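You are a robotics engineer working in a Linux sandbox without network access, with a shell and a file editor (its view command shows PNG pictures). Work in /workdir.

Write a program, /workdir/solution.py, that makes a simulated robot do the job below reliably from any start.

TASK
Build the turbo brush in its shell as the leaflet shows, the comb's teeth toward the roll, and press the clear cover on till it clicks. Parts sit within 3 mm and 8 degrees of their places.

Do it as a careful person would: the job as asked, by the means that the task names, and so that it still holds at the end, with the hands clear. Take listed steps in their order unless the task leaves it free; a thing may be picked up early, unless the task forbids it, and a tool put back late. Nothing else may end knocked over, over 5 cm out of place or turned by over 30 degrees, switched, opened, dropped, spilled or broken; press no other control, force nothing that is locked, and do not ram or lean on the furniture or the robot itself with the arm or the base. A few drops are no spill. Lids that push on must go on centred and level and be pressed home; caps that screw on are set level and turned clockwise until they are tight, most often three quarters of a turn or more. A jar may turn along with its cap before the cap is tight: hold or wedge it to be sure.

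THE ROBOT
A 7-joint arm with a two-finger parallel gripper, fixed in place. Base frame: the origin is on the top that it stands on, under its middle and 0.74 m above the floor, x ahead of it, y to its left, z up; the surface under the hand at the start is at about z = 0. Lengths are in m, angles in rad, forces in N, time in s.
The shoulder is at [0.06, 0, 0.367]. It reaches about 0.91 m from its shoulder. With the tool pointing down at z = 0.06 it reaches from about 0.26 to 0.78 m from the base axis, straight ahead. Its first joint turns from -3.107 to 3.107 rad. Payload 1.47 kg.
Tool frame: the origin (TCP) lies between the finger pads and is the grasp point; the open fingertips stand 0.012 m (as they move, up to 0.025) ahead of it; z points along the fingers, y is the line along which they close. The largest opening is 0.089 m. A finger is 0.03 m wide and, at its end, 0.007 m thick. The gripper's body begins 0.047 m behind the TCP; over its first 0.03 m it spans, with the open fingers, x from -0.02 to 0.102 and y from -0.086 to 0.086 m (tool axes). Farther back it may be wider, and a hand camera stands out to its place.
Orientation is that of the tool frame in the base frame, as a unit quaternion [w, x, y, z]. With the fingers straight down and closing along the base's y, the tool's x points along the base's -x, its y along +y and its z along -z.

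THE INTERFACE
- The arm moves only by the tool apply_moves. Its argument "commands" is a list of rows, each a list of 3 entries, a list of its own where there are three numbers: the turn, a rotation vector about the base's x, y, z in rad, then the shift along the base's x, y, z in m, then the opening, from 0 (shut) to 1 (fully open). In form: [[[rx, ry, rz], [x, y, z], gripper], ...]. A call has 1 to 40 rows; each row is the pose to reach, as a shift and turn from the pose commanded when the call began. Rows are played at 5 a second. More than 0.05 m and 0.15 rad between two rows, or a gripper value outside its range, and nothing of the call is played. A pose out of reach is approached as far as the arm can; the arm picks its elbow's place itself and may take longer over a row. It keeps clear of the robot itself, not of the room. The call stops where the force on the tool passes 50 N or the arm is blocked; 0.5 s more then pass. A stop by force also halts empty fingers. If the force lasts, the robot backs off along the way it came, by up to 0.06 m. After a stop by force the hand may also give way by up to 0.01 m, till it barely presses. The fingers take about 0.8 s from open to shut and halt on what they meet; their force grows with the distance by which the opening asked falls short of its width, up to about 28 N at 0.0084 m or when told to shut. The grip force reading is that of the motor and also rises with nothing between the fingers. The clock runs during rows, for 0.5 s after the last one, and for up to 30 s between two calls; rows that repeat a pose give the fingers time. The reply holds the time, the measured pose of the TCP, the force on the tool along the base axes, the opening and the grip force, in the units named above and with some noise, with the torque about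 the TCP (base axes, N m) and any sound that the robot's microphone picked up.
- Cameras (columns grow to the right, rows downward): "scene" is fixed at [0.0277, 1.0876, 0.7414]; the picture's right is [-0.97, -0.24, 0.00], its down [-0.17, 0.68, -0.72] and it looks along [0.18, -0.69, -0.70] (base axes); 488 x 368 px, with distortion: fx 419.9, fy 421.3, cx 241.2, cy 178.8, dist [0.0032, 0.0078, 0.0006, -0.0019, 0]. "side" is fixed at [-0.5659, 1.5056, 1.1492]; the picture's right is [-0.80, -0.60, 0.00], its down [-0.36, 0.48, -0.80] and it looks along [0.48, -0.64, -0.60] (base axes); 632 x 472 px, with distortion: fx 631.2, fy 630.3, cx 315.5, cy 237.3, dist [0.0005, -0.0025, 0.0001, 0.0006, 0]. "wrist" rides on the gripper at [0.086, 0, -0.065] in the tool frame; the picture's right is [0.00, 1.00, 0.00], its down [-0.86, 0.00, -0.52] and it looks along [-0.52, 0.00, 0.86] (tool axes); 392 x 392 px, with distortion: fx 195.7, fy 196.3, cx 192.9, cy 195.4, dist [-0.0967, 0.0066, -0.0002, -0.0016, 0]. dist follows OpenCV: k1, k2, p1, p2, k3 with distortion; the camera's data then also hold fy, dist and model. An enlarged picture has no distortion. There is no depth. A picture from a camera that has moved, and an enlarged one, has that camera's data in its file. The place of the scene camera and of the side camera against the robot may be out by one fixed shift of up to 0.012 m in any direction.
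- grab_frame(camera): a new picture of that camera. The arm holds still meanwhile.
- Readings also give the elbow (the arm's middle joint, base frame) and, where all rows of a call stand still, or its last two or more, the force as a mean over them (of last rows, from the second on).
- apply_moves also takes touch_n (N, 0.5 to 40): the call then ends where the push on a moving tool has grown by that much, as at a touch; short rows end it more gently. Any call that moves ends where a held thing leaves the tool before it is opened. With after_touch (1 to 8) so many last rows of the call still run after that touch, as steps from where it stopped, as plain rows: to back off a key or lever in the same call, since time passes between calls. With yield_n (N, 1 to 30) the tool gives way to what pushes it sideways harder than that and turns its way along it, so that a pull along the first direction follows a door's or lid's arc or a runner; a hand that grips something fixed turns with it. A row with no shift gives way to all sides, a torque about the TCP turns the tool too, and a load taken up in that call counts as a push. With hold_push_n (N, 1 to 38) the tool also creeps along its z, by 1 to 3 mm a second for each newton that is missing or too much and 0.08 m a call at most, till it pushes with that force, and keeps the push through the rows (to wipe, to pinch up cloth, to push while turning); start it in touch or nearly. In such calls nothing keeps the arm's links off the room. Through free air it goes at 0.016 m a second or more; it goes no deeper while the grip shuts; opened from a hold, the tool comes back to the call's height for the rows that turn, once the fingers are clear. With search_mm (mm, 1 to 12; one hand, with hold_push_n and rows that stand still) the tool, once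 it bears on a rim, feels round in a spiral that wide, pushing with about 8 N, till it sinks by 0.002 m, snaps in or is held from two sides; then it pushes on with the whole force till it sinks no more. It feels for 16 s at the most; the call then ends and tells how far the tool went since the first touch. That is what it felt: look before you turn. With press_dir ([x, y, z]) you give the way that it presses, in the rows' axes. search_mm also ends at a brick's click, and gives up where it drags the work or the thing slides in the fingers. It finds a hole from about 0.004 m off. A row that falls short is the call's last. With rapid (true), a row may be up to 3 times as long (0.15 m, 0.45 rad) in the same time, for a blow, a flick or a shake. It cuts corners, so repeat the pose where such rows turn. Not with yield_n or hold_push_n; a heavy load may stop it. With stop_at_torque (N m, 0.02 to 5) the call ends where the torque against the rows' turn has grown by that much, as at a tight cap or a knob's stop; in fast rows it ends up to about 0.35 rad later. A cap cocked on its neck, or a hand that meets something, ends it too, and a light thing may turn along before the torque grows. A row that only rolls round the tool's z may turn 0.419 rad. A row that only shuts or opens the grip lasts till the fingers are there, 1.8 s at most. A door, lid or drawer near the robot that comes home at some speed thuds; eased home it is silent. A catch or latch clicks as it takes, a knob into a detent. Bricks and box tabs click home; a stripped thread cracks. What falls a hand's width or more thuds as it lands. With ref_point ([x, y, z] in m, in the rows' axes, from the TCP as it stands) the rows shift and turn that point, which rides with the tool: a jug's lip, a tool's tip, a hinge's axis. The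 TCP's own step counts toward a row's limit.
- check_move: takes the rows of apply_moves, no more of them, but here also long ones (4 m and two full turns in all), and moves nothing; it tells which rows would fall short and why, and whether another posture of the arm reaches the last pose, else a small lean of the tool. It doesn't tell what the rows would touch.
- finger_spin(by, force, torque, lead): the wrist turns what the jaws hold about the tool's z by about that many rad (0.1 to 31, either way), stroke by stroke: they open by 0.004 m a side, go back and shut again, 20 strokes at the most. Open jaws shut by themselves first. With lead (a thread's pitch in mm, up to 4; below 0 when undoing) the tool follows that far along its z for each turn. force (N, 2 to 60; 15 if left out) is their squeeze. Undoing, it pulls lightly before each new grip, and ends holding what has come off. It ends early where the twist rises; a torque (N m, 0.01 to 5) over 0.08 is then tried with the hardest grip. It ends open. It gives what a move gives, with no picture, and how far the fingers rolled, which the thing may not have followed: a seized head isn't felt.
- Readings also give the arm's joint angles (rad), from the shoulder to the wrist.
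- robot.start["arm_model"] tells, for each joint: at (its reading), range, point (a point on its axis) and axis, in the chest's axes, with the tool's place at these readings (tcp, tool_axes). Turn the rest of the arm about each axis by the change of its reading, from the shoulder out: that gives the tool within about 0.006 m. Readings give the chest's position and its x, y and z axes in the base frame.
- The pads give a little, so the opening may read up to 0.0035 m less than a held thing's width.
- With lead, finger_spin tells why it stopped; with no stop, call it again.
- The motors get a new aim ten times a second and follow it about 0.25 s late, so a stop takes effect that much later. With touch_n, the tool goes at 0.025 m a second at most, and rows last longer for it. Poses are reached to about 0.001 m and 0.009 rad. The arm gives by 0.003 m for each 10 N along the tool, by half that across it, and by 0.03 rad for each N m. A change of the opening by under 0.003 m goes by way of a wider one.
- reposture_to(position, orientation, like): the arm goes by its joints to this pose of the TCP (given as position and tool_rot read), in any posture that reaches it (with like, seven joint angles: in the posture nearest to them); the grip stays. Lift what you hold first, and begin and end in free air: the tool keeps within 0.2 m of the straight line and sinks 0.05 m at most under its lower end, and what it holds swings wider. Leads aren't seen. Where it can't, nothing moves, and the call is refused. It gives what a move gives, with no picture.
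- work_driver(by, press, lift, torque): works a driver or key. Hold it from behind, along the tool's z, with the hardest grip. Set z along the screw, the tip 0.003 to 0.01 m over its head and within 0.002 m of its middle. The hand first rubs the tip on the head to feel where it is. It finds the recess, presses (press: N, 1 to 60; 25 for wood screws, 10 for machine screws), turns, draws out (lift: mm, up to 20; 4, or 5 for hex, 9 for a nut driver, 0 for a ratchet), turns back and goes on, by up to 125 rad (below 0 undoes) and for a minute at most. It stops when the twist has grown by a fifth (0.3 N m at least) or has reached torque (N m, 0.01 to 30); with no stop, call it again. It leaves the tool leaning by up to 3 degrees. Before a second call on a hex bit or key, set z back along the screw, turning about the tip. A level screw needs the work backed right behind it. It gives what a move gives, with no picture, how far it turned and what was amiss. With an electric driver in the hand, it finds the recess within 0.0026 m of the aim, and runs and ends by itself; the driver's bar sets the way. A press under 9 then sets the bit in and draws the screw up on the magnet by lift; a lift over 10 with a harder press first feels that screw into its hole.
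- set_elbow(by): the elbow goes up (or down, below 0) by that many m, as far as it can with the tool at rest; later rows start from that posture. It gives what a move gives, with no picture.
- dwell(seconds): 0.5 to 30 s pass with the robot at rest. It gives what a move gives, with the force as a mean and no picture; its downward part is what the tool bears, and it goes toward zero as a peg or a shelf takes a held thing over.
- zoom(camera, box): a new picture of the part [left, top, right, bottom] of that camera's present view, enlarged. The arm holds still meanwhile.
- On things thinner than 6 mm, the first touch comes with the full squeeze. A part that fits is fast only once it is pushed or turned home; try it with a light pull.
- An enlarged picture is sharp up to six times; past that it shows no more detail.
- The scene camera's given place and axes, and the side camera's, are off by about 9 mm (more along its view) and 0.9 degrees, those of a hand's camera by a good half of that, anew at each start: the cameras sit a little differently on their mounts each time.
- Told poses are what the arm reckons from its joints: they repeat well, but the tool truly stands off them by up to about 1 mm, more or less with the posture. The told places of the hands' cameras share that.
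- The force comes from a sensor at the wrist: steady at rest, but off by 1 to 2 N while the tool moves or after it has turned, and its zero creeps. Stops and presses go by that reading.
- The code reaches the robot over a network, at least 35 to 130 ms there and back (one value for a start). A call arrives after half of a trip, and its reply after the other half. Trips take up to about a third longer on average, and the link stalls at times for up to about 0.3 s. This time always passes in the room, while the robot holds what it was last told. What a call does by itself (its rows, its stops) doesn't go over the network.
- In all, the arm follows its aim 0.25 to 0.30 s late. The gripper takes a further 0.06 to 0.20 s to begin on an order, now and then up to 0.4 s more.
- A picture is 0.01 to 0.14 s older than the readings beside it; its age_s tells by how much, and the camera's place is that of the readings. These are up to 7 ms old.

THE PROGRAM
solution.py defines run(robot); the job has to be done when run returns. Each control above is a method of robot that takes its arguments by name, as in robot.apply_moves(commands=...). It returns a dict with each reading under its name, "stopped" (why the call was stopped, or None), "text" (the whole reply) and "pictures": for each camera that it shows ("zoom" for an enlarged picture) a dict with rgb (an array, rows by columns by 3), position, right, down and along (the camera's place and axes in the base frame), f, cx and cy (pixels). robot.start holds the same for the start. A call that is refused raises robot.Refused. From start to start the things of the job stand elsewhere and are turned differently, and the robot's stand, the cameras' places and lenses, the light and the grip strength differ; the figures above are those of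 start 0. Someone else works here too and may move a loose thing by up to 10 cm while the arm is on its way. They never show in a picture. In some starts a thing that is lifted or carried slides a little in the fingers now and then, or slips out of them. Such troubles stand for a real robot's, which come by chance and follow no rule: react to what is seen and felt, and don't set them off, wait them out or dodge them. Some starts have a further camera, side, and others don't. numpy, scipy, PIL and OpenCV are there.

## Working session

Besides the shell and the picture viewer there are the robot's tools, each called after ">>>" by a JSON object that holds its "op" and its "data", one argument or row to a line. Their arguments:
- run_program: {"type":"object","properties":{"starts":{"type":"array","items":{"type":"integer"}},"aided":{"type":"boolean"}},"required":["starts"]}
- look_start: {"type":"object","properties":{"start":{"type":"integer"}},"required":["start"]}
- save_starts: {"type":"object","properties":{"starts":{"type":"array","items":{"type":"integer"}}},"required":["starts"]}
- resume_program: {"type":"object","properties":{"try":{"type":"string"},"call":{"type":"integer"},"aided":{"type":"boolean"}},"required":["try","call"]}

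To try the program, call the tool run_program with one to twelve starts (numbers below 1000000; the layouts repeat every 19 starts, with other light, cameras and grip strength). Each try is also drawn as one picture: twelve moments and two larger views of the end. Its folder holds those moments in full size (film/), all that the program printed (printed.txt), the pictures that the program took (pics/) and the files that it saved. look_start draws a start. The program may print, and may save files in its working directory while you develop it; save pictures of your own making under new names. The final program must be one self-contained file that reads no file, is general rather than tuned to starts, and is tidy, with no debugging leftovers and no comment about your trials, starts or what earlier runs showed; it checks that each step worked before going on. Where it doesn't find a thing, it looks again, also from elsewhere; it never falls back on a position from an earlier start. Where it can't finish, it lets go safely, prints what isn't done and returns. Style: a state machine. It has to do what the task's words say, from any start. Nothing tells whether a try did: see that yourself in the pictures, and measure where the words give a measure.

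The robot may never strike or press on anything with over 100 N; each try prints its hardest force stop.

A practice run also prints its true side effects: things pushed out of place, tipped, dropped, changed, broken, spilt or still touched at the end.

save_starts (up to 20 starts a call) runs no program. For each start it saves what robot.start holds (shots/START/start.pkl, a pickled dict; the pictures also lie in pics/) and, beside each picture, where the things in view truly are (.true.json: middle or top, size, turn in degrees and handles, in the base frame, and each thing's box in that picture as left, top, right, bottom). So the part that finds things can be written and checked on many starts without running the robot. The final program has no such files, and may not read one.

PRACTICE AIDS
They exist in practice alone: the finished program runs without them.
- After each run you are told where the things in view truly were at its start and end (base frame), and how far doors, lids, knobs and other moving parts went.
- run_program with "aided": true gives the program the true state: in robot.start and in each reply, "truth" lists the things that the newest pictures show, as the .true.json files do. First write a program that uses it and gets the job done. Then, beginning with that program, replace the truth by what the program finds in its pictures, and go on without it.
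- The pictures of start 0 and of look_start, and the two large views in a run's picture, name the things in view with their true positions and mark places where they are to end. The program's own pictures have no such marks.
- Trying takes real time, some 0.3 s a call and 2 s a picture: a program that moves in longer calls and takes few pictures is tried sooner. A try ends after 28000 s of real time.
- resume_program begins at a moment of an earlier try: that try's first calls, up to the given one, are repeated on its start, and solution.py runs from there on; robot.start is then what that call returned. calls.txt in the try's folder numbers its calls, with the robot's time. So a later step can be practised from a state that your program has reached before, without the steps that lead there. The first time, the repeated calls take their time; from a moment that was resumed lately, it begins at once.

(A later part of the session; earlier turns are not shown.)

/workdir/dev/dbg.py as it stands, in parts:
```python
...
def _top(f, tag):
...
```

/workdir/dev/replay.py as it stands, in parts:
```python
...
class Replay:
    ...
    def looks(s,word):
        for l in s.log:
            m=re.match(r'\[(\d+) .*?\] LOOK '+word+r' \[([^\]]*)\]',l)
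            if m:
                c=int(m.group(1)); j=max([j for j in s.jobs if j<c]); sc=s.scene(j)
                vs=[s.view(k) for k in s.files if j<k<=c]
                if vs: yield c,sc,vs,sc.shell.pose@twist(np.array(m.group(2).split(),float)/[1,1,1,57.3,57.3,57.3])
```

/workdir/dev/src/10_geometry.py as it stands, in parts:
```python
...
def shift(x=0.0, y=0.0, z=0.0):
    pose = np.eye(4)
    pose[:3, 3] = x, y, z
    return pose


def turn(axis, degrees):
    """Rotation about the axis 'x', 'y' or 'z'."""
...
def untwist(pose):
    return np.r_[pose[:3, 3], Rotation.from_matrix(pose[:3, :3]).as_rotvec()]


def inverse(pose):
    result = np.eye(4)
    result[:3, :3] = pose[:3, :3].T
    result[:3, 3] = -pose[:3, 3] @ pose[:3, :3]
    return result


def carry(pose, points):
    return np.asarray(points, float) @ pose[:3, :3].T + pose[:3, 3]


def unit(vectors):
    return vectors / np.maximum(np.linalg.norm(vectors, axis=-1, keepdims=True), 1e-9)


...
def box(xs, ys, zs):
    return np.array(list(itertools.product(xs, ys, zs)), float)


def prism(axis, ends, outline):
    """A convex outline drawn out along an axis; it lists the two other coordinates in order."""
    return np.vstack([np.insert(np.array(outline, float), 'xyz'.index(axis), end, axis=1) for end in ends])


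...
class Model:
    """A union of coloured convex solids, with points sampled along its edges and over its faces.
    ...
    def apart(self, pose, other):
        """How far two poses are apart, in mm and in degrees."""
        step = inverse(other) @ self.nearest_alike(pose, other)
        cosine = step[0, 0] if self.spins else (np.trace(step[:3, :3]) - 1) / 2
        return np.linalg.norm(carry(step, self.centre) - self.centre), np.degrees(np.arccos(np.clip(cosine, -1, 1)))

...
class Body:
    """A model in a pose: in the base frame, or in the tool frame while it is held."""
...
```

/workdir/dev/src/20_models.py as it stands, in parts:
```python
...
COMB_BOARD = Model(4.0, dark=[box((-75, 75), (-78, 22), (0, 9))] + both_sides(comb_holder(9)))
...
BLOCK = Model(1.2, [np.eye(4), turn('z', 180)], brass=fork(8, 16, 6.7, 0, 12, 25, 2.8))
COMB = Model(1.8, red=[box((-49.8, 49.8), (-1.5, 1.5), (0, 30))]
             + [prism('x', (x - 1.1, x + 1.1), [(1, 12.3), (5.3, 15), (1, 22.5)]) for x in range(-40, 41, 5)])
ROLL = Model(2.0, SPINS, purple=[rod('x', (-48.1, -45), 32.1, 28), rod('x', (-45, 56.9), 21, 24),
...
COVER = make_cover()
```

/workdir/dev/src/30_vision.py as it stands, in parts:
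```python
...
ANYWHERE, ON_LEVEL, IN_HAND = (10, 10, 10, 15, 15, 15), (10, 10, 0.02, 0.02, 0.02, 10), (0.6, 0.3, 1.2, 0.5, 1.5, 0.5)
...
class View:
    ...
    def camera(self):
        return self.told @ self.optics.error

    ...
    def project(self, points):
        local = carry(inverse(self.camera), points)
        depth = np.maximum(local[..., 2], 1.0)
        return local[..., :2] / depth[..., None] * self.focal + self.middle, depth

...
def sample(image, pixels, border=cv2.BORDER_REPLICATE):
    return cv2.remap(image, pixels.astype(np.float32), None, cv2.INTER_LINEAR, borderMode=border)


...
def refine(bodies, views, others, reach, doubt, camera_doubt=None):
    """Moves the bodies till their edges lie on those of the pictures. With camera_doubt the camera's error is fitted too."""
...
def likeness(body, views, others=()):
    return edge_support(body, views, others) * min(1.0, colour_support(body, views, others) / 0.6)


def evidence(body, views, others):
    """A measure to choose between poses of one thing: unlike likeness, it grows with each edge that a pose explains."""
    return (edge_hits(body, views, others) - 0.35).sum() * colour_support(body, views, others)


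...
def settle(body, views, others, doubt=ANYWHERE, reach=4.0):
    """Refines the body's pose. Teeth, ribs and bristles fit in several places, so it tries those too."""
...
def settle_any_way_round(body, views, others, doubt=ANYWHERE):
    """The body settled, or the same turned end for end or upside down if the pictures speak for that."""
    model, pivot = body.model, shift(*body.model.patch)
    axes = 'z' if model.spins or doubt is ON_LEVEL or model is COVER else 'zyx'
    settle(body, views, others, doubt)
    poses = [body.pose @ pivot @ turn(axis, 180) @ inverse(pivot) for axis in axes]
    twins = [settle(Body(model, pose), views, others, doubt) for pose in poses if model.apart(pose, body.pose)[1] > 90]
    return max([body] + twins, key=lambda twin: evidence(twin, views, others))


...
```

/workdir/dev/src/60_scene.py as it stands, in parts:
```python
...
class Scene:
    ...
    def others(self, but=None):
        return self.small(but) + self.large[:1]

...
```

```bash
cd /workdir/dev; cat dbg.py replay.py q1.py q2.py t_search.py lg.sh ov.py; cat devlib.py
```

```text
# ------------------------------------------------------------------ dev only
import time as _time, pickle as _pickle, traceback as _tb
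np.set_printoptions(suppress=True, precision=2, linewidth=220)
_J = [None]; _PANS = [None]; _N = [0]; _T0 = _time.time()
def _rel(pose):
    sh = _J[0].scene.shell
    p = pose if sh is None else inverse(sh.pose) @ pose
    return untwist(p) * [1, 1, 1, 57.3, 57.3, 57.3]
def _log(*a): print(f'[{_N[0]} t{_J[0].arm.reading["time"]:.0f} r{_time.time()-_T0:.0f}]', *a, flush=True)
class _Robot:
    def __init__(s, r): s._r = r; s.start = r.start; s.Refused = r.Refused; s.truth = None
    def __getattr__(s, name):
        f = getattr(s._r, name)
        def g(**k):
            _N[0] += 1
            r = f(**k)
            if 'truth' in r: s.truth = r['truth']
            if name in ('apply_moves', 'reposture_to') and _J[0] and (VERBOSE or r['stopped'] or 'heard' in r['text']):
                sh = _J[0].scene.shell; P = np.eye(4) if sh is None else inverse(sh.pose)
                _log('   ', name[:5], {a: b for a, b in k.items() if a not in ('commands', 'position', 'orientation', 'like', 'press_dir')}, carry(P, 1e3 * np.array(r['position'])), 'F', P[:3, :3] @ r['force'], 'T', P[:3, :3] @ r['wrist_torque'], round(r['finger_gap'] * 1e3, 1), (r['stopped'] or '')[:70], [l for l in r['text'].splitlines() if l.startswith('heard')] or '')
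            return r
        return g
VERBOSE = False
def _wrap_state(name):
    f = getattr(Job, name)
    def g(self):
        global VERBOSE
        VERBOSE = name in _VERB
        if name in ('look', 'survey'): _pickle.dump(_snapshot(self), open(f'job{_N[0]}.pkl', 'wb'))
        p = self.part
        r = f(self)
        extra = ''
        if name == 'calibrate': extra = f'shell {untwist(self.scene.shell.pose)*[1,1,1,57.3,57.3,57.3]} err {untwist(self.arm.optics.error)*[1,1,1,1e3,1e3,1e3]}'
        if name == 'survey': extra = ' '.join(f'{q.name[-5:]} {_rel(q.body.pose)[:3].round() if q.body else None}' for q in self.scene.parts if not q.seated) + f' boards {[_rel(b.pose)[:2].round() for b in self.scene.boards]}'
        if name == 'look' and p.body: extra = f'{_rel(p.body.pose)} off seat {np.round(p.model.apart(p.body.pose, self.scene.seat(p)), 1)}'
        if name == 'review': extra = ' '.join(str(np.round(q.model.apart(q.body.pose, self.scene.seat(q)), 1)) for q in self.scene.parts[:-1])
        if name == 'plan' and self.move: m = self.move; extra = f'cost {m.cost:.1f} w {m.grip.width} seat {self.to_seat} grip {untwist(m.grip.pose)[:3]} lean {np.degrees(np.arccos(-m.pick.tool[2,2])):.0f} {np.degrees(np.arccos(-m.site.stance(m.grip).tool[2,2])):.0f}'
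        _log(name.upper(), p.name[-12:] if p else '', extra, _S[:] or '', '->', r.name); _S.clear()
        return r
    setattr(Job, name, g)
_VERB = ('set_down', 'press'); _S = []
def _snapshot(j):
    return dict(pans=_PANS[0], mount=j.arm.mount, err=j.arm.optics.error, table=j.arm.optics.table, shell=j.scene.shell.pose, large=[b.pose for b in j.scene.large], boards=[(b.model is COMB_BOARD, b.pose) for b in j.scene.boards], parts=[(p.seated, p.body and p.body.pose) for p in j.scene.parts])
for _s in State:
    if _s is not State.DONE: _wrap_state(_s.name.lower())
_K = [0]
def _overlay(tag, view, bodies, others=()):
    k = 2 if view.size[0] < 600 else 1
    im = cv2.resize((255 * (view.image[..., ::-1] / 255) ** 0.7).astype(np.uint8), None, fx=k, fy=k, interpolation=cv2.INTER_CUBIC)
    for n, b in enumerate(bodies):
        for u, v in (view.edges_of(b, [o for o in [*bodies, *others] if o is not b])[1] + 0.5) * k - 0.5:
            cv2.circle(im, (int(u * 16), int(v * 16)), 14, [(0, 0, 255), (0, 255, 0), (255, 0, 255), (0, 255, 255), (255, 255, 0)][n % 5], -1, cv2.LINE_AA, 4)
    _K[0] += 1; cv2.imwrite(f'o{_N[0]:03d}_{_K[0]}_{tag}.jpg', im)
_like = likeness; _depth = [0]
def _top(f, tag):
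    def g(*a, **k):
        _depth[0] += 1
        try: r = f(*a, **k)
        finally: _depth[0] -= 1
        if not _depth[0]:
            body, sc, views = (r[0], r[1], a[2]) if tag == 'search' else (a[0], r, a[1])
            _S.append(f'{tag[:3]} {sc:.2f}')
            if body and views[0].size[0] < 600:
                for v in views: _overlay(tag, v, [body])
        return r
    return g
likeness, settle, search = _top(likeness, 'like'), _top(settle, 'settle'), _top(search, 'search')
_lih = Job.look_in_hand
def _lih2(self):
    before = self.part.body.pose; _last = []
    po = self.arm.picture_of
    self.arm.picture_of = lambda *a: (_last.append(po(*a)), _last[-1])[1]
    try: return _lih(self)
    finally:
        del self.arm.picture_of
        b = self.part.body
        _S.append(f'hand {_es(b, _last, self.scene.others()):.2f} {(untwist(inverse(PADS) @ b.pose @ inverse(before) @ PADS) * [1,1,1,57.3,57.3,57.3]).round(1)}')
        _overlay('hand', _last[0], [b], self.scene.others())
_es = edge_support
def _es2(body, views, others=()):
    r = _es(body, views, others)
    import sys
    if sys._getframe(1).f_code.co_name == 'pick': _S.append(f'edge {r:.2f}'); _overlay('pick', views[0], [body], others)
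    return r
edge_support = _es2
Job.look_in_hand = _lih2
_fst = Scene.find_small_things
def _fst2(self):
    _fst(self)
    import os
    _PANS[0] = f'/workdir/dev/pans/{os.getpid()}_{int(_time.time())}.pkl'
    _pickle.dump([(v.told, v.focal, v.middle, v.image.astype(np.uint8), v.tool) for v in self.panoramas], open(_PANS[0], 'wb'))
    for v in self.panoramas: _overlay('survey', v, self.small() + self.large[1:2])
Scene.find_small_things = _fst2
RESUME = None
def run(robot):
    import os
    r = _Robot(robot)
    if RESUME:
        import glob
        d = glob.glob(f'/workdir/runs/{RESUME[0]}*')[0]; n = int(d.split('start')[-1])
        r.start = _pickle.load(open(d + '/start.pkl', 'rb'))
    else:
        _pickle.dump({k: robot.start[k] for k in ('arm_model', 'chest position')}, open('start.pkl', 'wb'))
    j = Job(r); _J[0] = j
    if RESUME:
        z = _pickle.load(open(f'{d}/job{RESUME[1]}.pkl', 'rb')); sc = j.scene; _N[0] += RESUME[1]
        _pickle.dump(r.start, open('start.pkl', 'wb'))
        j.arm.optics.error, j.arm.optics.table, j.arm.mount = z['err'], z['table'], z['mount']; j.arm.opening = j.arm.gap
        sc.shell = Body(SHELL_ON_BOARD, z['shell']); sc.large = [Body(m, p) for m, p in zip((STAND, LEAFLET, WALL), z['large'])]
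        sc.boards = [Body(COMB_BOARD if c else AXLE_BOARD, p) for c, p in z['boards']]
        for q, (st, pose) in zip(sc.parts, z['parts']): q.seated, q.body = st, None if pose is None else Body(q.model, pose)
        for told, focal, middle, rgb, tool in _pickle.load(open(z['pans'], 'rb')):
            v = View(dict(rgb=rgb, f=focal, cx=middle[0], cy=middle[1], position=told[:3, 3] / 1e3, right=told[:3, 0], down=told[:3, 1], along=told[:3, 2]), j.arm.optics, tool, Body(hand_model(89), np.eye(4), True))
            sc.panoramas.append(v)
        _PANS[0] = z['pans']
        j.find_shell = lambda: State[RESUME[2]] if len(RESUME) > 2 else State.LOOK
    j.run()
from devlib import *
import re
class Replay:
    def __init__(s,name):
        s.d=glob.glob(f'/workdir/runs/{name}*')[0]; s.n=int(s.d.split('start')[-1])
        calls=[int(l.split()[0]) for l in open(s.d+'/calls.txt') if 'zoom' in l]
        files=sorted(glob.glob(s.d+'/pics/*zoom.png'),key=lambda f:int(f.split('/')[-1].split('_')[0]))
        s.files=dict(zip(calls[-len(files):],files)); s.jobs=sorted(int(f.split('job')[-1][:-4]) for f in glob.glob(s.d+'/job*.pkl'))
        s.log=open(s.d+'/printed.txt').read().splitlines()
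    def scene(s,call):
        z=pickle.load(open(f'{s.d}/job{max(j for j in s.jobs if j<=call)}.pkl','rb')); arm=fakearm(s.n%19); sc=Scene(arm)
        arm.optics.error,arm.optics.table,arm.mount=z['err'],z['table'],z['mount']
        sc.shell=Body(SHELL_ON_BOARD,z['shell']); sc.large=[Body(m,p) for m,p in zip((STAND,LEAFLET,WALL),z['large'])]
        sc.boards=[Body(COMB_BOARD if c else AXLE_BOARD,p) for c,p in z['boards']]
        for q,(st,pose) in zip(sc.parts,z['parts']): q.seated,q.body=st,None if pose is None else Body(q.model,pose)
        if z['pans']:
          for told,focal,middle,rgb,tool in pickle.load(open(z['pans'],'rb')):
            sc.panoramas.append(View(dict(rgb=rgb,f=focal,cx=middle[0],cy=middle[1],position=told[:3,3]/1e3,right=told[:3,0],down=told[:3,1],along=told[:3,2]),arm.optics,tool,Body(hand_model(89),np.eye(4),True)))
        s.arm=arm; return sc
    def view(s,call,gap=40):
        f=s.files[call]; j=json.load(open(f[:-4]+'.json')); j['rgb']=cv2.imread(f)[...,::-1].copy()
        return View(j,s.arm.optics,told_camera(j)@inverse(s.arm.mount),Body(hand_model(gap),np.eye(4),True))
    def looks(s,word):
        for l in s.log:
            m=re.match(r'\[(\d+) .*?\] LOOK '+word+r' \[([^\]]*)\]',l)
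            if m:
                c=int(m.group(1)); j=max([j for j in s.jobs if j<c]); sc=s.scene(j)
                vs=[s.view(k) for k in s.files if j<k<=c]
                if vs: yield c,sc,vs,sc.shell.pose@twist(np.array(m.group(2).split(),float)/[1,1,1,57.3,57.3,57.3])
from replay import *
for name in ['022_start10','022_start3','023_start10','023_start3','023_start7','023_start14']:
    R=Replay(name)
    for c,sc,vs,pose in list(R.looks('comb'))[:3]:
        e=sc.parts[2].body; sc.parts[2].body=None; others=sc.others(); out=[]; t0=time.time()
        b=settle_any_way_round(Body(COMB,e.pose),vs,others); t=time.time()-t0
        for flip in (np.eye(4),turn('z',180),turn('y',180),turn('x',180)):
          for dx in ((0,-5,5) if flip[0,0]+flip[1,1]==2 else (0,)):
            q=Body(COMB,b.pose@shift(dx,0,15)@flip@shift(0,0,-15)); refine([q],vs,others,2.5,ANYWHERE); out.append(f'{evidence(q,vs,others):.0f}')
        print(name,c,np.round(COMB.apart(b.pose,pose),1),f'{likeness(b,vs,others):.2f}',' '.join(out),f'{t:.1f}s',flush=True)
from replay import *
ims=[]
for name,k in [('023_start3',1),('023_start3',2),('023_start14',0)]:
    R=Replay(name); c,sc,vs,pose=list(R.looks('comb'))[k]; sc.parts[2].body=None; others=sc.others()
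    b=settle(Body(COMB,pose),vs,others)
    for v in vs:
        cpx=v.project(carry(b.pose,[(20,0,15)]))[0][0]; k=5; size=620
        M=np.array([[k,0,size/2-k*cpx[0]],[0,k,size/2-k*cpx[1]]]); im=cv2.warpAffine((255*(v.image[...,::-1]/255)**.7).astype(np.uint8),M,(size,size),flags=cv2.INTER_CUBIC)
        for u,w in v.edges_of(b,others)[1]@M[:,:2].T+M[:,2]: cv2.circle(im,(int(u*16),int(w*16)),20,(0,255,0),-1,cv2.LINE_AA,4)
        ims.append(im)
cv2.imwrite('/workdir/pics/m1.png',np.vstack([np.hstack(ims[0::2]),np.hstack(ims[1::2])]))
from devlib import *
I=np.eye(4); tl=lambda *a:[turn('y',x) for x in a]
R={'turbine':tl(0,-17,60,-60),'gear':tl(0,30,56,90),'comb':[I,turn('x',90),turn('x',-80)],'roll':tl(0),'cover':[I],'neck':tl(3,90,-90),'block1':[I,turn('y',90),turn('x',90),turn('x',180)],'comb board':[I],'axle board':[I]}; R['block2']=R['block1']
for n in map(int,sys.argv[1:]):
    V,C,S=survey(n); W=world(n); fix=[W['stand'],W['leaflet']]; sh=[W['shell'],W['board']]; parts=[]; line=f'{n}: '; t0=time.time(); bo=[]
    for k in ('turbine','gear','comb','roll','cover','neck','block1','block2','comb board','axle board'):
        lv='board' in k; m=MODELS[k]; t1=time.time()
        b,sc=search(m,R[k],V,S[:3,3],520,fix+sh+parts+bo,fix+parts+sh*lv,lv)
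        if b is None: line+=f'{k} NONE; '; continue
        e=min(m.apart(b.pose,W[j].pose) for j in W if MODELS[j] is m)
        line+=f'{k[:5]} {sc:.2f} {e[0]:.0f},{e[1]:.0f}{"!!" if e[0]>3 or e[1]>8 else ""} {time.time()-t1:.1f}s; '
        (bo if lv else parts).append(b)
    print(line,round(time.time()-t0),flush=True)
#!/bin/bash
# lg.sh run from to
sed -E "s/('lik [0-9.]+', ){4,}/.. /g; s/stopped in row ([0-9]+): the force on the tool changed.*/TOUCH \1/; s/ +/ /g; s/'//g" /workdir/runs/$1*/printed.txt | awk -v a=${2:-0} -v b=${3:-99999} '{if (match($0,/^\[[0-9]+/)) n=substr($0,2,RLENGTH-1)+0; if (n>=a && n<=b) print}' | cut -c1-${W:-230}
import sys,glob
sys.path.insert(0,'/workdir/dev')
from mont import mont
d=glob.glob(f'/workdir/runs/{sys.argv[1]}*')[0]; fs=[]
for a in sys.argv[2].split(','):
    x,y=(a.split('-')*2)[:2]
    fs+=[f for f in sorted(glob.glob(d+'/o*.jpg'),key=lambda f:int(f.split('/')[-1].split('_')[1])) if int(x)<=int(f.split('/')[-1][1:].split('_')[0])<=int(y)]
mont(fs[:24],'/workdir/pics/m1.png',int(sys.argv[3]) if len(sys.argv)>3 else 4,int(sys.argv[4]) if len(sys.argv)>4 else 392); print(len(fs))
import glob,json,pickle,sys,time
for f in sorted(glob.glob('/workdir/dev/src/*.py')): exec(compile(open(f).read(),f,'exec'))
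from mont import mont
np.set_printoptions(suppress=True,precision=2,linewidth=200)
MOUNT=shift(86.3,0,-65); MOUNT[:3,:3]=np.array([[0,1,0],[-0.8559,0,-0.5172],[-0.5172,0,0.8559]]).T
MOUNT[:3,:3]=Rotation.from_matrix(MOUNT[:3,:3]).as_matrix()
def rundir(run): return glob.glob(f'/workdir/runs/{run:03d}_*')[0] if isinstance(run,int) else f'/workdir/runs/{run[0]:03d}_start{run[1]}'
def surveyrun(n): return (15 if n==5 else 16 if n<10 else 17,n)
def zooms(run): return [int(f.split('/')[-1].split('_')[0]) for f in sorted(glob.glob(rundir(run)+'/pics/*zoom.png'))]
def pic(run,i):
    f=glob.glob(f'{rundir(run)}/pics/{i:03d}_*.png')[0]
    j=json.load(open(f[:-4]+'.json')); j['rgb']=cv2.imread(f)[...,::-1].copy(); return j
def optics(err):
    if isinstance(err,Optics): return err
    o=Optics(); o.error=err; return o
def mkview(run,i,err,hand=None):
    p=pic(run,i); v=View(p,optics(err),told_camera(p)@inverse(MOUNT),hand); v.i=i; return v
def draw(view,bodies,others=(),k=2,gamma=0.6,col=None):
    im=(255*(view.image[...,::-1]/255)**gamma).astype(np.uint8); im=cv2.resize(im,None,fx=k,fy=k,interpolation=cv2.INTER_CUBIC)
    for n,b in enumerate(bodies):
        _,px,_,_=view.edges_of(b,[o for o in [*bodies,*others] if o is not b])
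        for u,v in (px+0.5)*k-0.5: cv2.circle(im,(int(round(u*16)),int(round(v*16))),12,col or [(0,0,255),(0,255,0),(255,0,255),(0,255,255),(255,255,0)][n%5],-1,cv2.LINE_AA,4)
    return im
def fit_shape(fn,P,step,sets,fixed=(),iters=(1.0,0.7,0.5,0.4,0.3),sig=1.0,free_cam=False,verbose=True):
    """sets: list of (pose, held, views, others). fits the parameters P and the poses"""
    P=dict(P); names=[k for k in P if k not in fixed]; poses=[s[0].copy() for s in sets]; P0=dict(P)
    errs=[]
    for s in sets:
        if not any(s[2][0].camera_error is e for e in errs): errs.append(s[2][0].camera_error)
    for width in iters:
        m=Model(step,**fn(**P)); V=m.corners
        dV=np.stack([(np.vstack([s for ss in fn(**{**P,k:P[k]+0.01}).values() for s in ss])-V)/0.01 for k in names],-1)
        # express each edge point by two corners of one solid
        E=m.edges; D=np.zeros((len(E),3,len(names))); done=np.zeros(len(E),bool); o=0
        for s in m.solids:
            rel=s[None]-E[:,None,0]; t=(rel*E[:,None,1]).sum(2); on=np.linalg.norm(rel-t[...,None]*E[:,None,1],axis=2)<1e-5
            sup=((rel*E[:,None,2]).sum(2).max(1)<1e-3)&((rel*E[:,None,3]).sum(2).max(1)<1e-3)
            ta=np.where(on&(t<0),t,-1e9); tb=np.where(on&(t>0),t,1e9); a=ta.argmax(1); b=tb.argmin(1); ta=ta.max(1); tb=tb.min(1)
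            ok=(ta>-1e8)&(tb<1e8)&~done&sup; w=(tb/(tb-ta))[:,None,None]
            D[ok]=(w*dV[o+a]+(1-w)*dV[o+b])[ok]; done|=ok; o+=len(s)
        from scipy.spatial import cKDTree
        tree=cKDTree(E[:,0]); n=len(names); N=n+6*len(sets)+6*len(errs); rows=[]
        for si,(s,pose) in enumerate(zip(sets,poses)):
            b=Body(m,pose,s[1]); ei=[e is s[2][0].camera_error for e in errs].index(True)
            for v in s[2]:
                t=edge_terms(v,b,list(s[3]),width*1.5)
                if not t: continue
                pts=carry(inverse(b.pose_in(v)),v.edges_of(b,list(s[3]))[0]); idx=tree.query(pts)[1]
                R=np.zeros((len(pts),N)); R[:,:n]=np.einsum('ni,nik->nk',t[0][:,:3],D[idx]); R[:,n+6*si:n+6*si+6]=t[0][:,:6]
                k=n+6*len(sets)+6*ei; R[:,k:k+6]=t[0][:,6:]
                rows.append((R,*t[1:]))
        R,off,cl,blur=(np.concatenate(c) for c in zip(*rows))
        stiff=np.r_[np.full(n,sig**-2),np.tile([.01,.01,.01,30,30,30],len(sets)),np.tile([.05,.05,.05,3e3,3e3,3e3] if free_cam else [1e9]*3+[1e14]*3,len(errs))]
        x=np.zeros(N); tot=np.zeros(N); tot[:n]=[P[k]-P0[k] for k in names]
        for spread in np.geomspace(width/1.5,width/4,8):
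            sg=np.hypot(spread,blur*0.8); M=cl*np.exp(-0.5*((off-(R@x)[:,None])/sg[:,None])**2); M*=(step/8/sg**2/(M.sum(1)+0.25))[:,None]
            H=(R.T*M.sum(1))@R+np.diag(stiff); x=np.linalg.solve(H,R.T@(M*off).sum(1)-stiff*tot)
        for k,d in zip(names,x): P[k]+=d
        poses=[p@twist(x[n+6*i:n+6*i+6]) for i,p in enumerate(poses)]
        for i,e in enumerate(errs): e[:]=e@twist(x[n+6*len(sets)+6*i:][:6])
    sd=np.sqrt(np.diag(np.linalg.inv(H)))
    if verbose: print(', '.join(f'{k}={P[k]:.2f}(±{s:.2f},{P[k]-P0[k]:+.1f})' for k,s in zip(names,sd)))
    return P,poses
def truth(n):
    T={}
    for cam in ('scene','side','wrist'):
        for t in json.load(open(f'/workdir/shots/{n%19}/pics/000_{cam}.true.json'))['things']: T[(t['name'],tuple(t['centre']))]=t
    return list(T.values())
def start(n): return pickle.load(open(f'/workdir/shots/{n}/start.pkl','rb'))
def startview(n,cam):
    p=dict(start(n)['pictures'][cam]); K=np.array([[p['f'],0,p['cx']],[0,p['fy'],p['cy']],[0,0,1]]); K2=K.copy(); K2[1,1]=p['f']
    p['rgb']=cv2.undistort(p['rgb'],K,np.array(p['dist'],float),None,K2); return View(p,Optics())
class FakeRobot:
    def __init__(s,n): s.start=start(n)
    def dwell(s,**k): return s.start
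    def grab_frame(s,**k): return s.start
def fakearm(n):
    a=Arm(FakeRobot(n)); a.mount=MOUNT; return a
def survey(n):
    c=pickle.load(open('/workdir/dev/calib.pkl','rb'))[n]; r=surveyrun(n); o=optics(c['err']); z=zooms(r); k=len(z)//6*6; H=Body(hand_model(89),np.eye(4),True)
    P=[stitch([pic(r,i) for i in z[j:j+6]]) for j in range(0,k,6)]+[pic(r,i) for i in z[k:]]
    V=[View(p,o,told_camera(p)@inverse(MOUNT),H) for p in P]
    o.table=pickle.load(open('/workdir/dev/tables.pkl','rb'))[n]
    return V[:k//6],V[k//6:],c['shell']
def tpose(n,name,k=0):
    t=[t for t in truth(n) if t['name']==name]
    if len(t)<=k: return None
    return shift(*np.array(t[k]['centre'])*[1e3,1e3,0])@turn('z',t[k]['yaw'])
def best_views(V,pts,k=4):
    sc=[v.sees(pts,[]).mean()+0.01*v.focal/np.mean(v.project(pts)[1]) for v in V]
    return [V[i] for i in np.argsort(sc)[::-1][:k]]
MODELS={'shell':SHELL,'board':SHELL_BOARD,'stand':STAND,'comb':COMB,'block1':BLOCK,'block2':BLOCK,'roll':ROLL,'turbine':TURBINE,'gear':GEAR,'neck':NECK,'cover':COVER,'comb board':COMB_BOARD,'axle board':AXLE_BOARD,'leaflet':LEAFLET}
def world(n): return {k:Body(MODELS[k],p) for k,p in pickle.load(open('/workdir/dev/poses.pkl','rb'))[n].items()}
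def crop(view,body,others=(),size=300,pad=1.3,dots=True):
    px=view.project(carry(body.pose_in(view),body.model.corners))[0]; c=(px.min(0)+px.max(0))/2; h=np.ptp(px,axis=0).max()*pad/2+4; k=size/(2*h)
    M=np.array([[k,0,-k*(c[0]-h)],[0,k,-k*(c[1]-h)]]); im=cv2.warpAffine((255*(view.image[...,::-1]/255)**.7).astype(np.uint8),M,(size,size),flags=cv2.INTER_CUBIC)
    if dots:
        for u,v in view.edges_of(body,list(others))[1]@M[:,:2].T+M[:,2]: cv2.circle(im,(int(u*16),int(v*16)),12,(0,0,255),-1,cv2.LINE_AA,4)
    return im
SHOW={'table':(200,140,60),'clear':(255,170,255),'dark':(60,60,60),'grey':(255,0,0),'white':(255,255,255),'wood':(90,140,180),'brass':(0,255,255),'orange':(0,120,255),'red':(0,0,255),'purple':(200,0,130),'green':(0,170,0)}
def classes(v,mask=None):
    im=sum(v.colours[k][...,None].astype(np.float32)/255*np.float32(c) for k,c in SHOW.items())
    if mask is not None: im*=0.5+0.5*mask[...,None]
    return im.astype(np.uint8)
```

```bash
cd /workdir/dev; export OMP_NUM_THREADS=1 OPENBLAS_NUM_THREADS=1; cat > q3.py <<'E'
from replay import *
ims=[]
for name in ['022_start10','022_start3','023_start10','023_start3','023_start7','023_start14']:
    R=Replay(name)
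    for c,sc,vs,pose in list(R.looks('comb'))[:2]:
        for v in vs:
            eye=carry(inverse(pose),v.camera[:3,3])-(0,0,15); d=unit(eye)
            cpx=v.project(carry(pose,[(25,0,15)]))[0][0]; k=4; size=400
            M=np.array([[k,0,size/2-k*cpx[0]],[0,k,size/2-k*cpx[1]]]); im=cv2.warpAffine((255*(v.image[...,::-1]/255)**.7).astype(np.uint8),M,(size,size),flags=cv2.INTER_CUBIC)
            cv2.putText(im,f'{name[-8:]} {c} {d.round(2)}',(3,15),0,0.45,(255,255,255))
            if d[1]>-0.15: ims.append(im)
print(len(ims)); ims=ims[:12]
while len(ims)%4: ims.append(0*ims[0])
cv2.imwrite('/workdir/pics/m1.png',np.vstack([np.hstack(ims[i:i+4]) for i in range(0,len(ims),4)]))
E
python q3.py
```

```text
16
```

View /workdir/pics/m1.png

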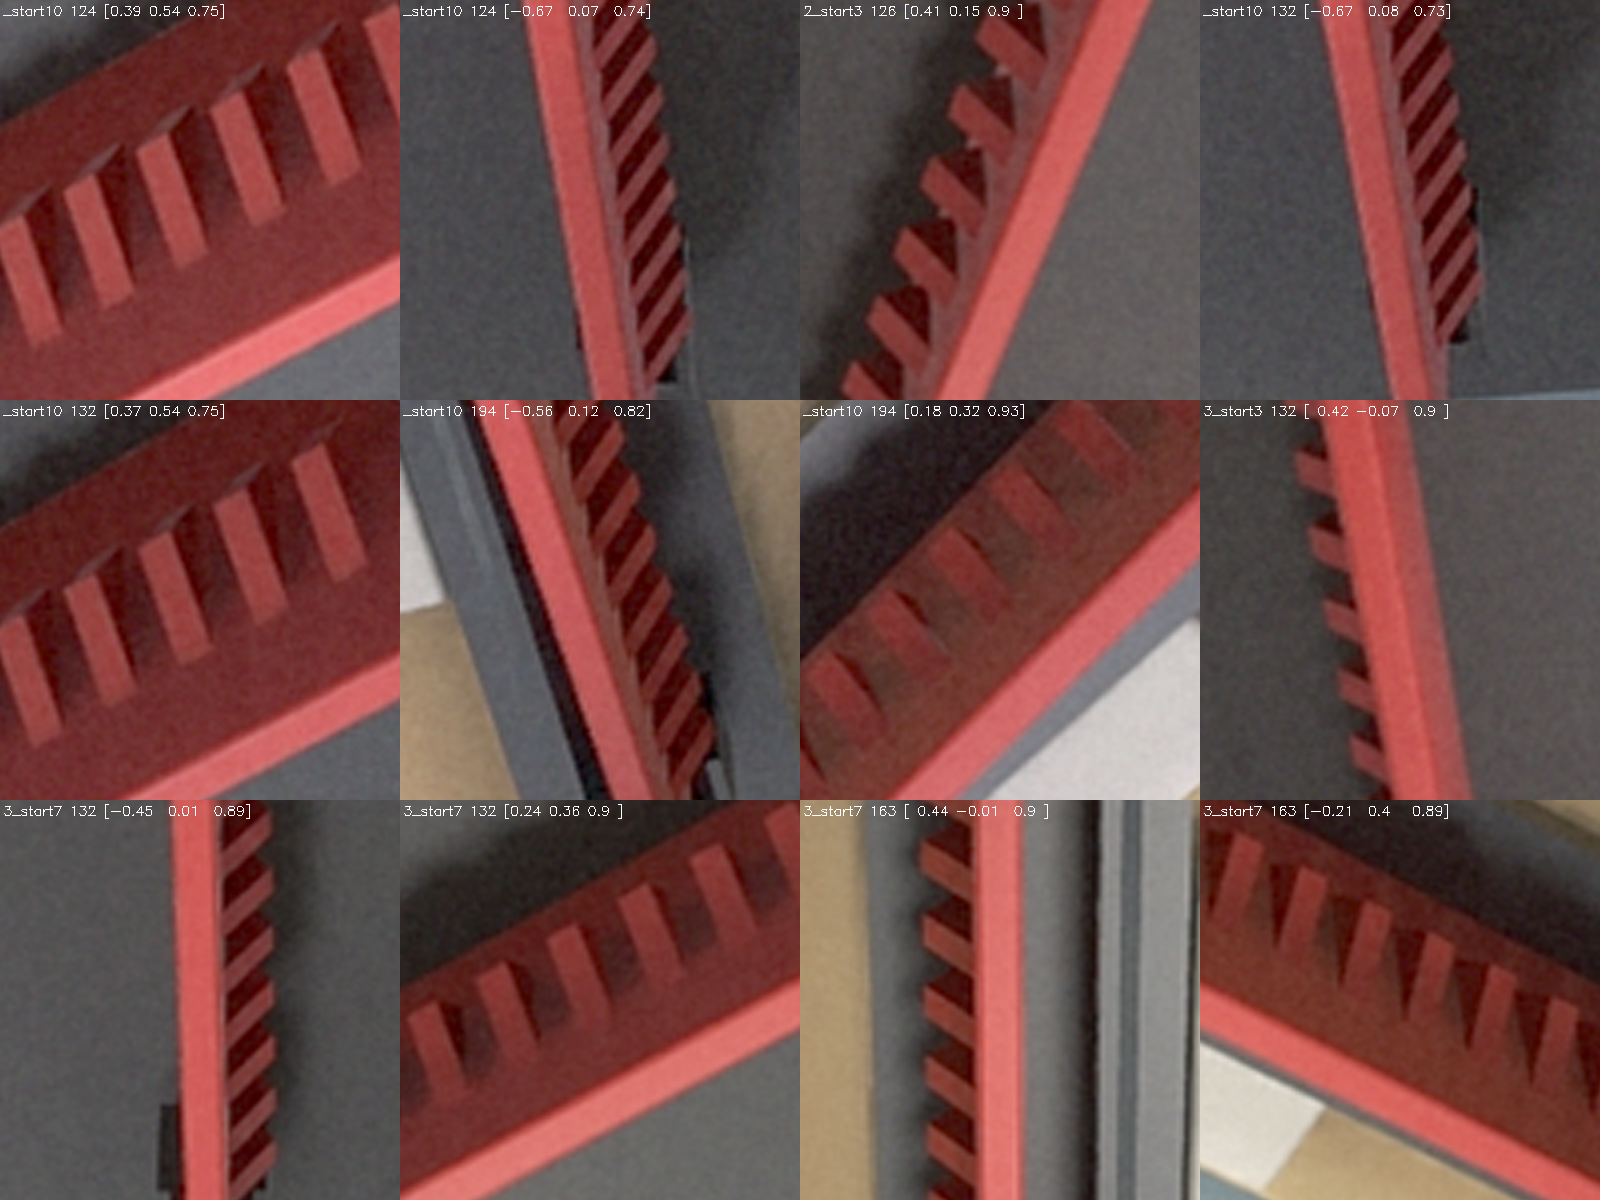

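```bash
cd /workdir/dev; export OMP_NUM_THREADS=1 OPENBLAS_NUM_THREADS=1; cat > q4.py <<'E'
from replay import *
ims=[]
PLATE=Model(1.8, red=[box((-49.8, 49.8), (-1.5, 1.5), (0, 30))])
for name in ['022_start10','022_start3','023_start10','023_start3','023_start7','023_start14']:
    R=Replay(name)
    for c,sc,vs,pose in list(R.looks('comb'))[:3]:
        for v in vs:
            eye=carry(inverse(pose),v.camera[:3,3])-(0,0,15); d=unit(eye)
            if d[1]<0.3: continue
            k=16; X,Z=np.meshgrid(np.arange(-12,12,1/k),np.arange(33,-3,-1/k)); P=np.stack([X,0*X+1.5,Z],-1)
            im=sample((255*(v.image[...,::-1]/255)**.6).astype(np.uint8),v.project(carry(pose,P))[0])
            for z in range(0,31,5): cv2.line(im,(0,(33-z)*k),(25,(33-z)*k),(0,255,0)); cv2.putText(im,str(z),(27,(33-z)*k+4),0,0.4,(0,255,0))
            cv2.putText(im,f'{name[-8:]} {c} {d.round(2)}',(3,15),0,0.45,(255,255,255)); ims.append(im)
print(len(ims)); ims=ims[:8]
while len(ims)%4: ims.append(0*ims[0])
cv2.imwrite('/workdir/pics/m1.png',np.vstack([np.hstack(ims[i:i+4]) for i in range(0,len(ims),4)]))
E
python q4.py
```

```text
8
```

View /workdir/pics/m1.png

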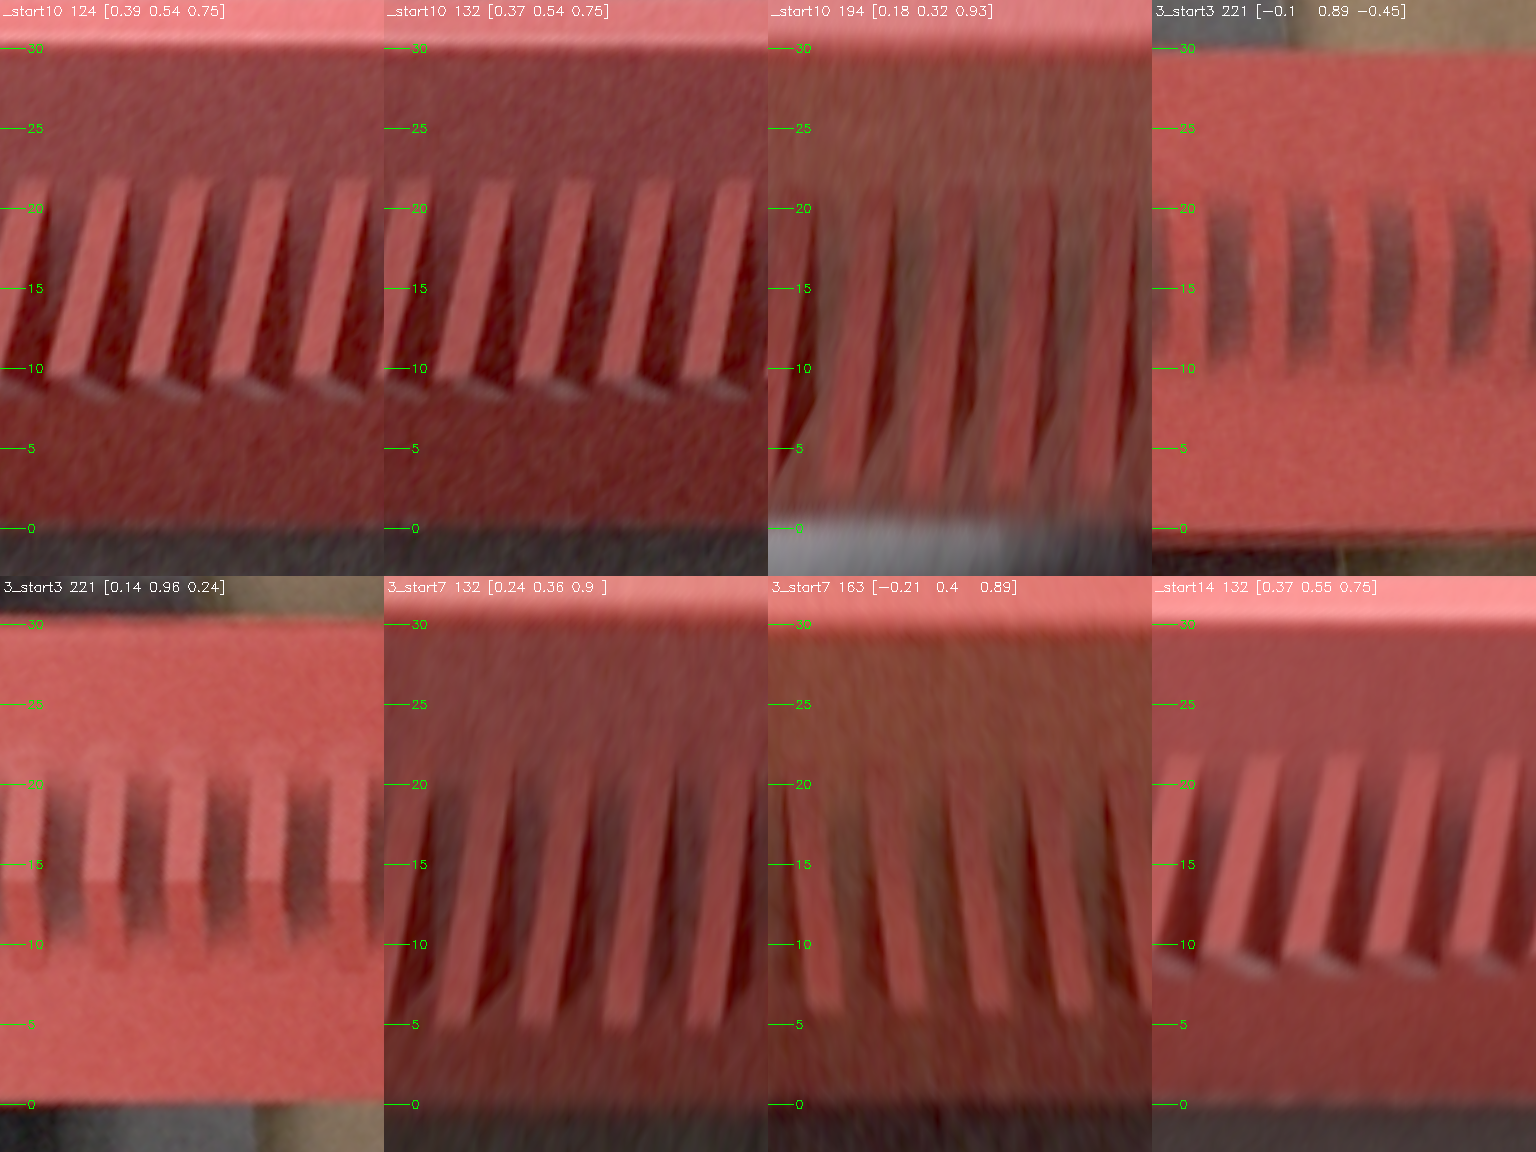

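```bash
cd /workdir/dev; export OMP_NUM_THREADS=1 OPENBLAS_NUM_THREADS=1; python - <<'E'
import re
def sub(f,a,b):
    s=open(f).read(); assert s.count(a)==1,(f,a,s.count(a)); open(f,'w').write(s.replace(a,b))
sub('src/20_models.py',"""COMB = Model(1.8, red=[box((-49.8, 49.8), (-1.5, 1.5), (0, 30))]
             + [prism('x', (x - 1.1, x + 1.1), [(1, 12.3), (5.3, 15), (1, 22.5)]) for x in range(-40, 41, 5)])""",
"""COMB = Model(1.8, [np.eye(4), shift(z=30) @ turn('y', 180)], red=[box((-49.8, 49.8), (-1.5, 1.5), (0, 30))]
             + [prism('x', (x - 1.1, x + 1.1), [(1.3, 7.65), (5.5, 15), (1.3, 22.35)]) for x in range(-40, 41, 5)])""")
sub('src/30_vision.py',"""    model, pivot = body.model, shift(*body.model.patch)
    axes = 'z' if model.spins or doubt is ON_LEVEL or model is COVER else 'zyx'
    settle(body, views, others, doubt)
    poses = [body.pose @ pivot @ turn(axis, 180) @ inverse(pivot) for axis in axes]
    twins = [settle(Body(model, pose), views, others, doubt) for pose in poses if model.apart(pose, body.pose)[1] > 90]
    return max([body] + twins, key=lambda twin: evidence(twin, views, others))
""","""    model = body.model
    pivot = shift(*(0, 0, 15) if model is COMB else model.patch)
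    flip = pivot @ turn('y' if model is BLOCK else 'z', 180) @ inverse(pivot)
    best = evidence(settle(body, views, others, doubt), views, others)
    for _ in range(3):
        twin = settle(Body(model, body.pose @ flip), views, others, doubt)
        score = evidence(twin, views, others)
        if score < best + 0.03 * abs(best):
            break
        body, best = twin, score
    return body
""")
sub('dbg.py',"""body, sc, views = (r[0], r[1], a[2]) if tag == 'search' else (a[0], r, a[1])""","""body, sc, views = (r[0], r[1], a[2]) if tag == 'search' else (a[0], r, a[1])""")
sub('dbg.py',"likeness, settle, search = _top(likeness, 'like'), _top(settle, 'settle'), _top(search, 'search')","likeness, search = _top(likeness, 'like'), _top(search, 'search')")
E
cat > q1.py <<'E'
from replay import *
for name in ['022_start10','022_start3','023_start10','023_start3','023_start7','023_start14']:
    R=Replay(name)
    for c,sc,vs,pose in list(R.looks('comb'))[:3]:
        e=sc.parts[2].body; sc.parts[2].body=None; others=sc.others(); out=[]; t0=time.time()
        b=settle_any_way_round(Body(COMB,e.pose),vs,others); t=time.time()-t0
        for flip in (np.eye(4),turn('z',180)):
          for dx in (0,-5,5):
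            q=Body(COMB,b.pose@shift(dx,0,15)@flip@shift(0,0,-15)); refine([q],vs,others,2.5,ANYWHERE); out.append(f'{evidence(q,vs,others):.0f}')
        b2=settle_any_way_round(Body(COMB,e.pose@turn('z',180)),vs,others)
        print(name,c,np.round(COMB.apart(b.pose,pose),1),f'{likeness(b,vs,others):.2f}',' '.join(out),f'{t:.1f}s','from flipped',np.round(COMB.apart(b.pose,b2.pose),1),flush=True)
E
python q1.py
```

```text
022_start10 124 [0.1 0.2] 0.83 443 371 390 162 85 120 0.6s from flipped [0. 0.]
022_start3 126 [0.1 0.2] 0.78 262 234 222 66 55 41 1.0s from flipped [ 4.6 10.1]
023_start10 132 [5.  0.3] 0.86 468 394 408 178 154 108 1.0s from flipped [0. 0.]
023_start10 194 [13.2  8.3] 0.56 145 139 133 86 86 83 1.3s from flipped [0.  0.1]
023_start10 225 [0.3 0.1] 0.77 341 280 292 122 108 82 0.8s from flipped [0. 0.]
023_start3 132 [0.6 0. ] 0.77 256 250 230 96 52 46 1.0s from flipped [0.6 0.1]
023_start3 183 [  4.2 179.5] 0.65 361 264 270 164 92 113 1.3s from flipped [0. 0.]
023_start3 221 [0.1 0.1] 0.75 468 347 360 196 121 195 1.0s from flipped [0. 0.]
023_start7 132 [2.1 0.8] 0.67 269 232 264 121 91 145 1.3s from flipped [2.2 0.9]
023_start7 163 [0.1 0.2] 0.82 391 335 327 156 143 125 0.8s from flipped [0. 0.]
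023_start14 132 [0.1 0.3] 0.85 467 380 415 121 62 121 0.7s from flipped [0. 0.]
023_start14 163 [0.3 0.1] 0.79 365 302 310 131 103 95 0.8s from flipped [0. 0.]
```

```bash
cd /workdir/dev; export OMP_NUM_THREADS=1 OPENBLAS_NUM_THREADS=1; cat > q5.py <<'E'
from replay import *
for name,k in [('023_start3',0),('023_start7',0),('023_start10',1),('022_start3',0)]:
    R=Replay(name); c,sc,vs,pose=list(R.looks('comb'))[k]
    e=sc.parts[2].body; sc.parts[2].body=None; others=sc.others(); out=[]
    b=settle_any_way_round(Body(COMB,e.pose),vs,others)
    for dx in np.arange(-7.5,7.6,1.25):
        q=Body(COMB,b.pose@shift(dx)); refine([q],vs,others,1.2,ANYWHERE); out.append(f'{(inverse(b.pose)@q.pose)[0,3]:.1f}:{evidence(q,vs,others):.0f}')
    print(name,c,' '.join(out))
    for bo in sc.boards:
        if bo.model is COMB_BOARD: print('  on board',untwist(inverse(bo.pose)@b.pose)*[1,1,1,57,57,57])
E
python q5.py
```

```text
023_start3 132 -7.0:221 -5.2:246 -5.2:251 -2.3:251 -2.3:249 -1.9:231 -0.8:257 -0.0:266 2.8:218 4.4:225 4.9:230 5.4:176 7.4:190
  on board [ 0.62  0.32 11.36  0.46 -0.63  0.5 ]
023_start7 132 -7.8:239 -5.7:204 -5.0:232 -3.4:305 -2.9:262 -0.7:232 0.0:268 1.6:375 2.2:311 4.2:247 5.0:264 6.6:336 7.1:272
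  on board [-1.01 -0.52 11.39 -0.35  0.54 -0.27]
023_start10 194 -8.1:140 -5.9:125 -5.3:142 -3.1:142 -2.9:146 -0.9:133 -0.2:142 1.3:133 2.4:140 3.2:121 4.9:132 6.7:129 7.4:127
  on board [-200.24   29.61    7.68    9.54    6.25  -21.47]
022_start3 126 -7.1:190 -4.9:234 -4.9:234 -4.9:234 -2.0:202 -0.0:263 -0.0:263 -0.0:263 2.7:197 2.7:198 5.0:222 5.0:222 7.6:167
  on board [ 0.64  0.32 10.06  0.5  -0.32  0.1 ]
```

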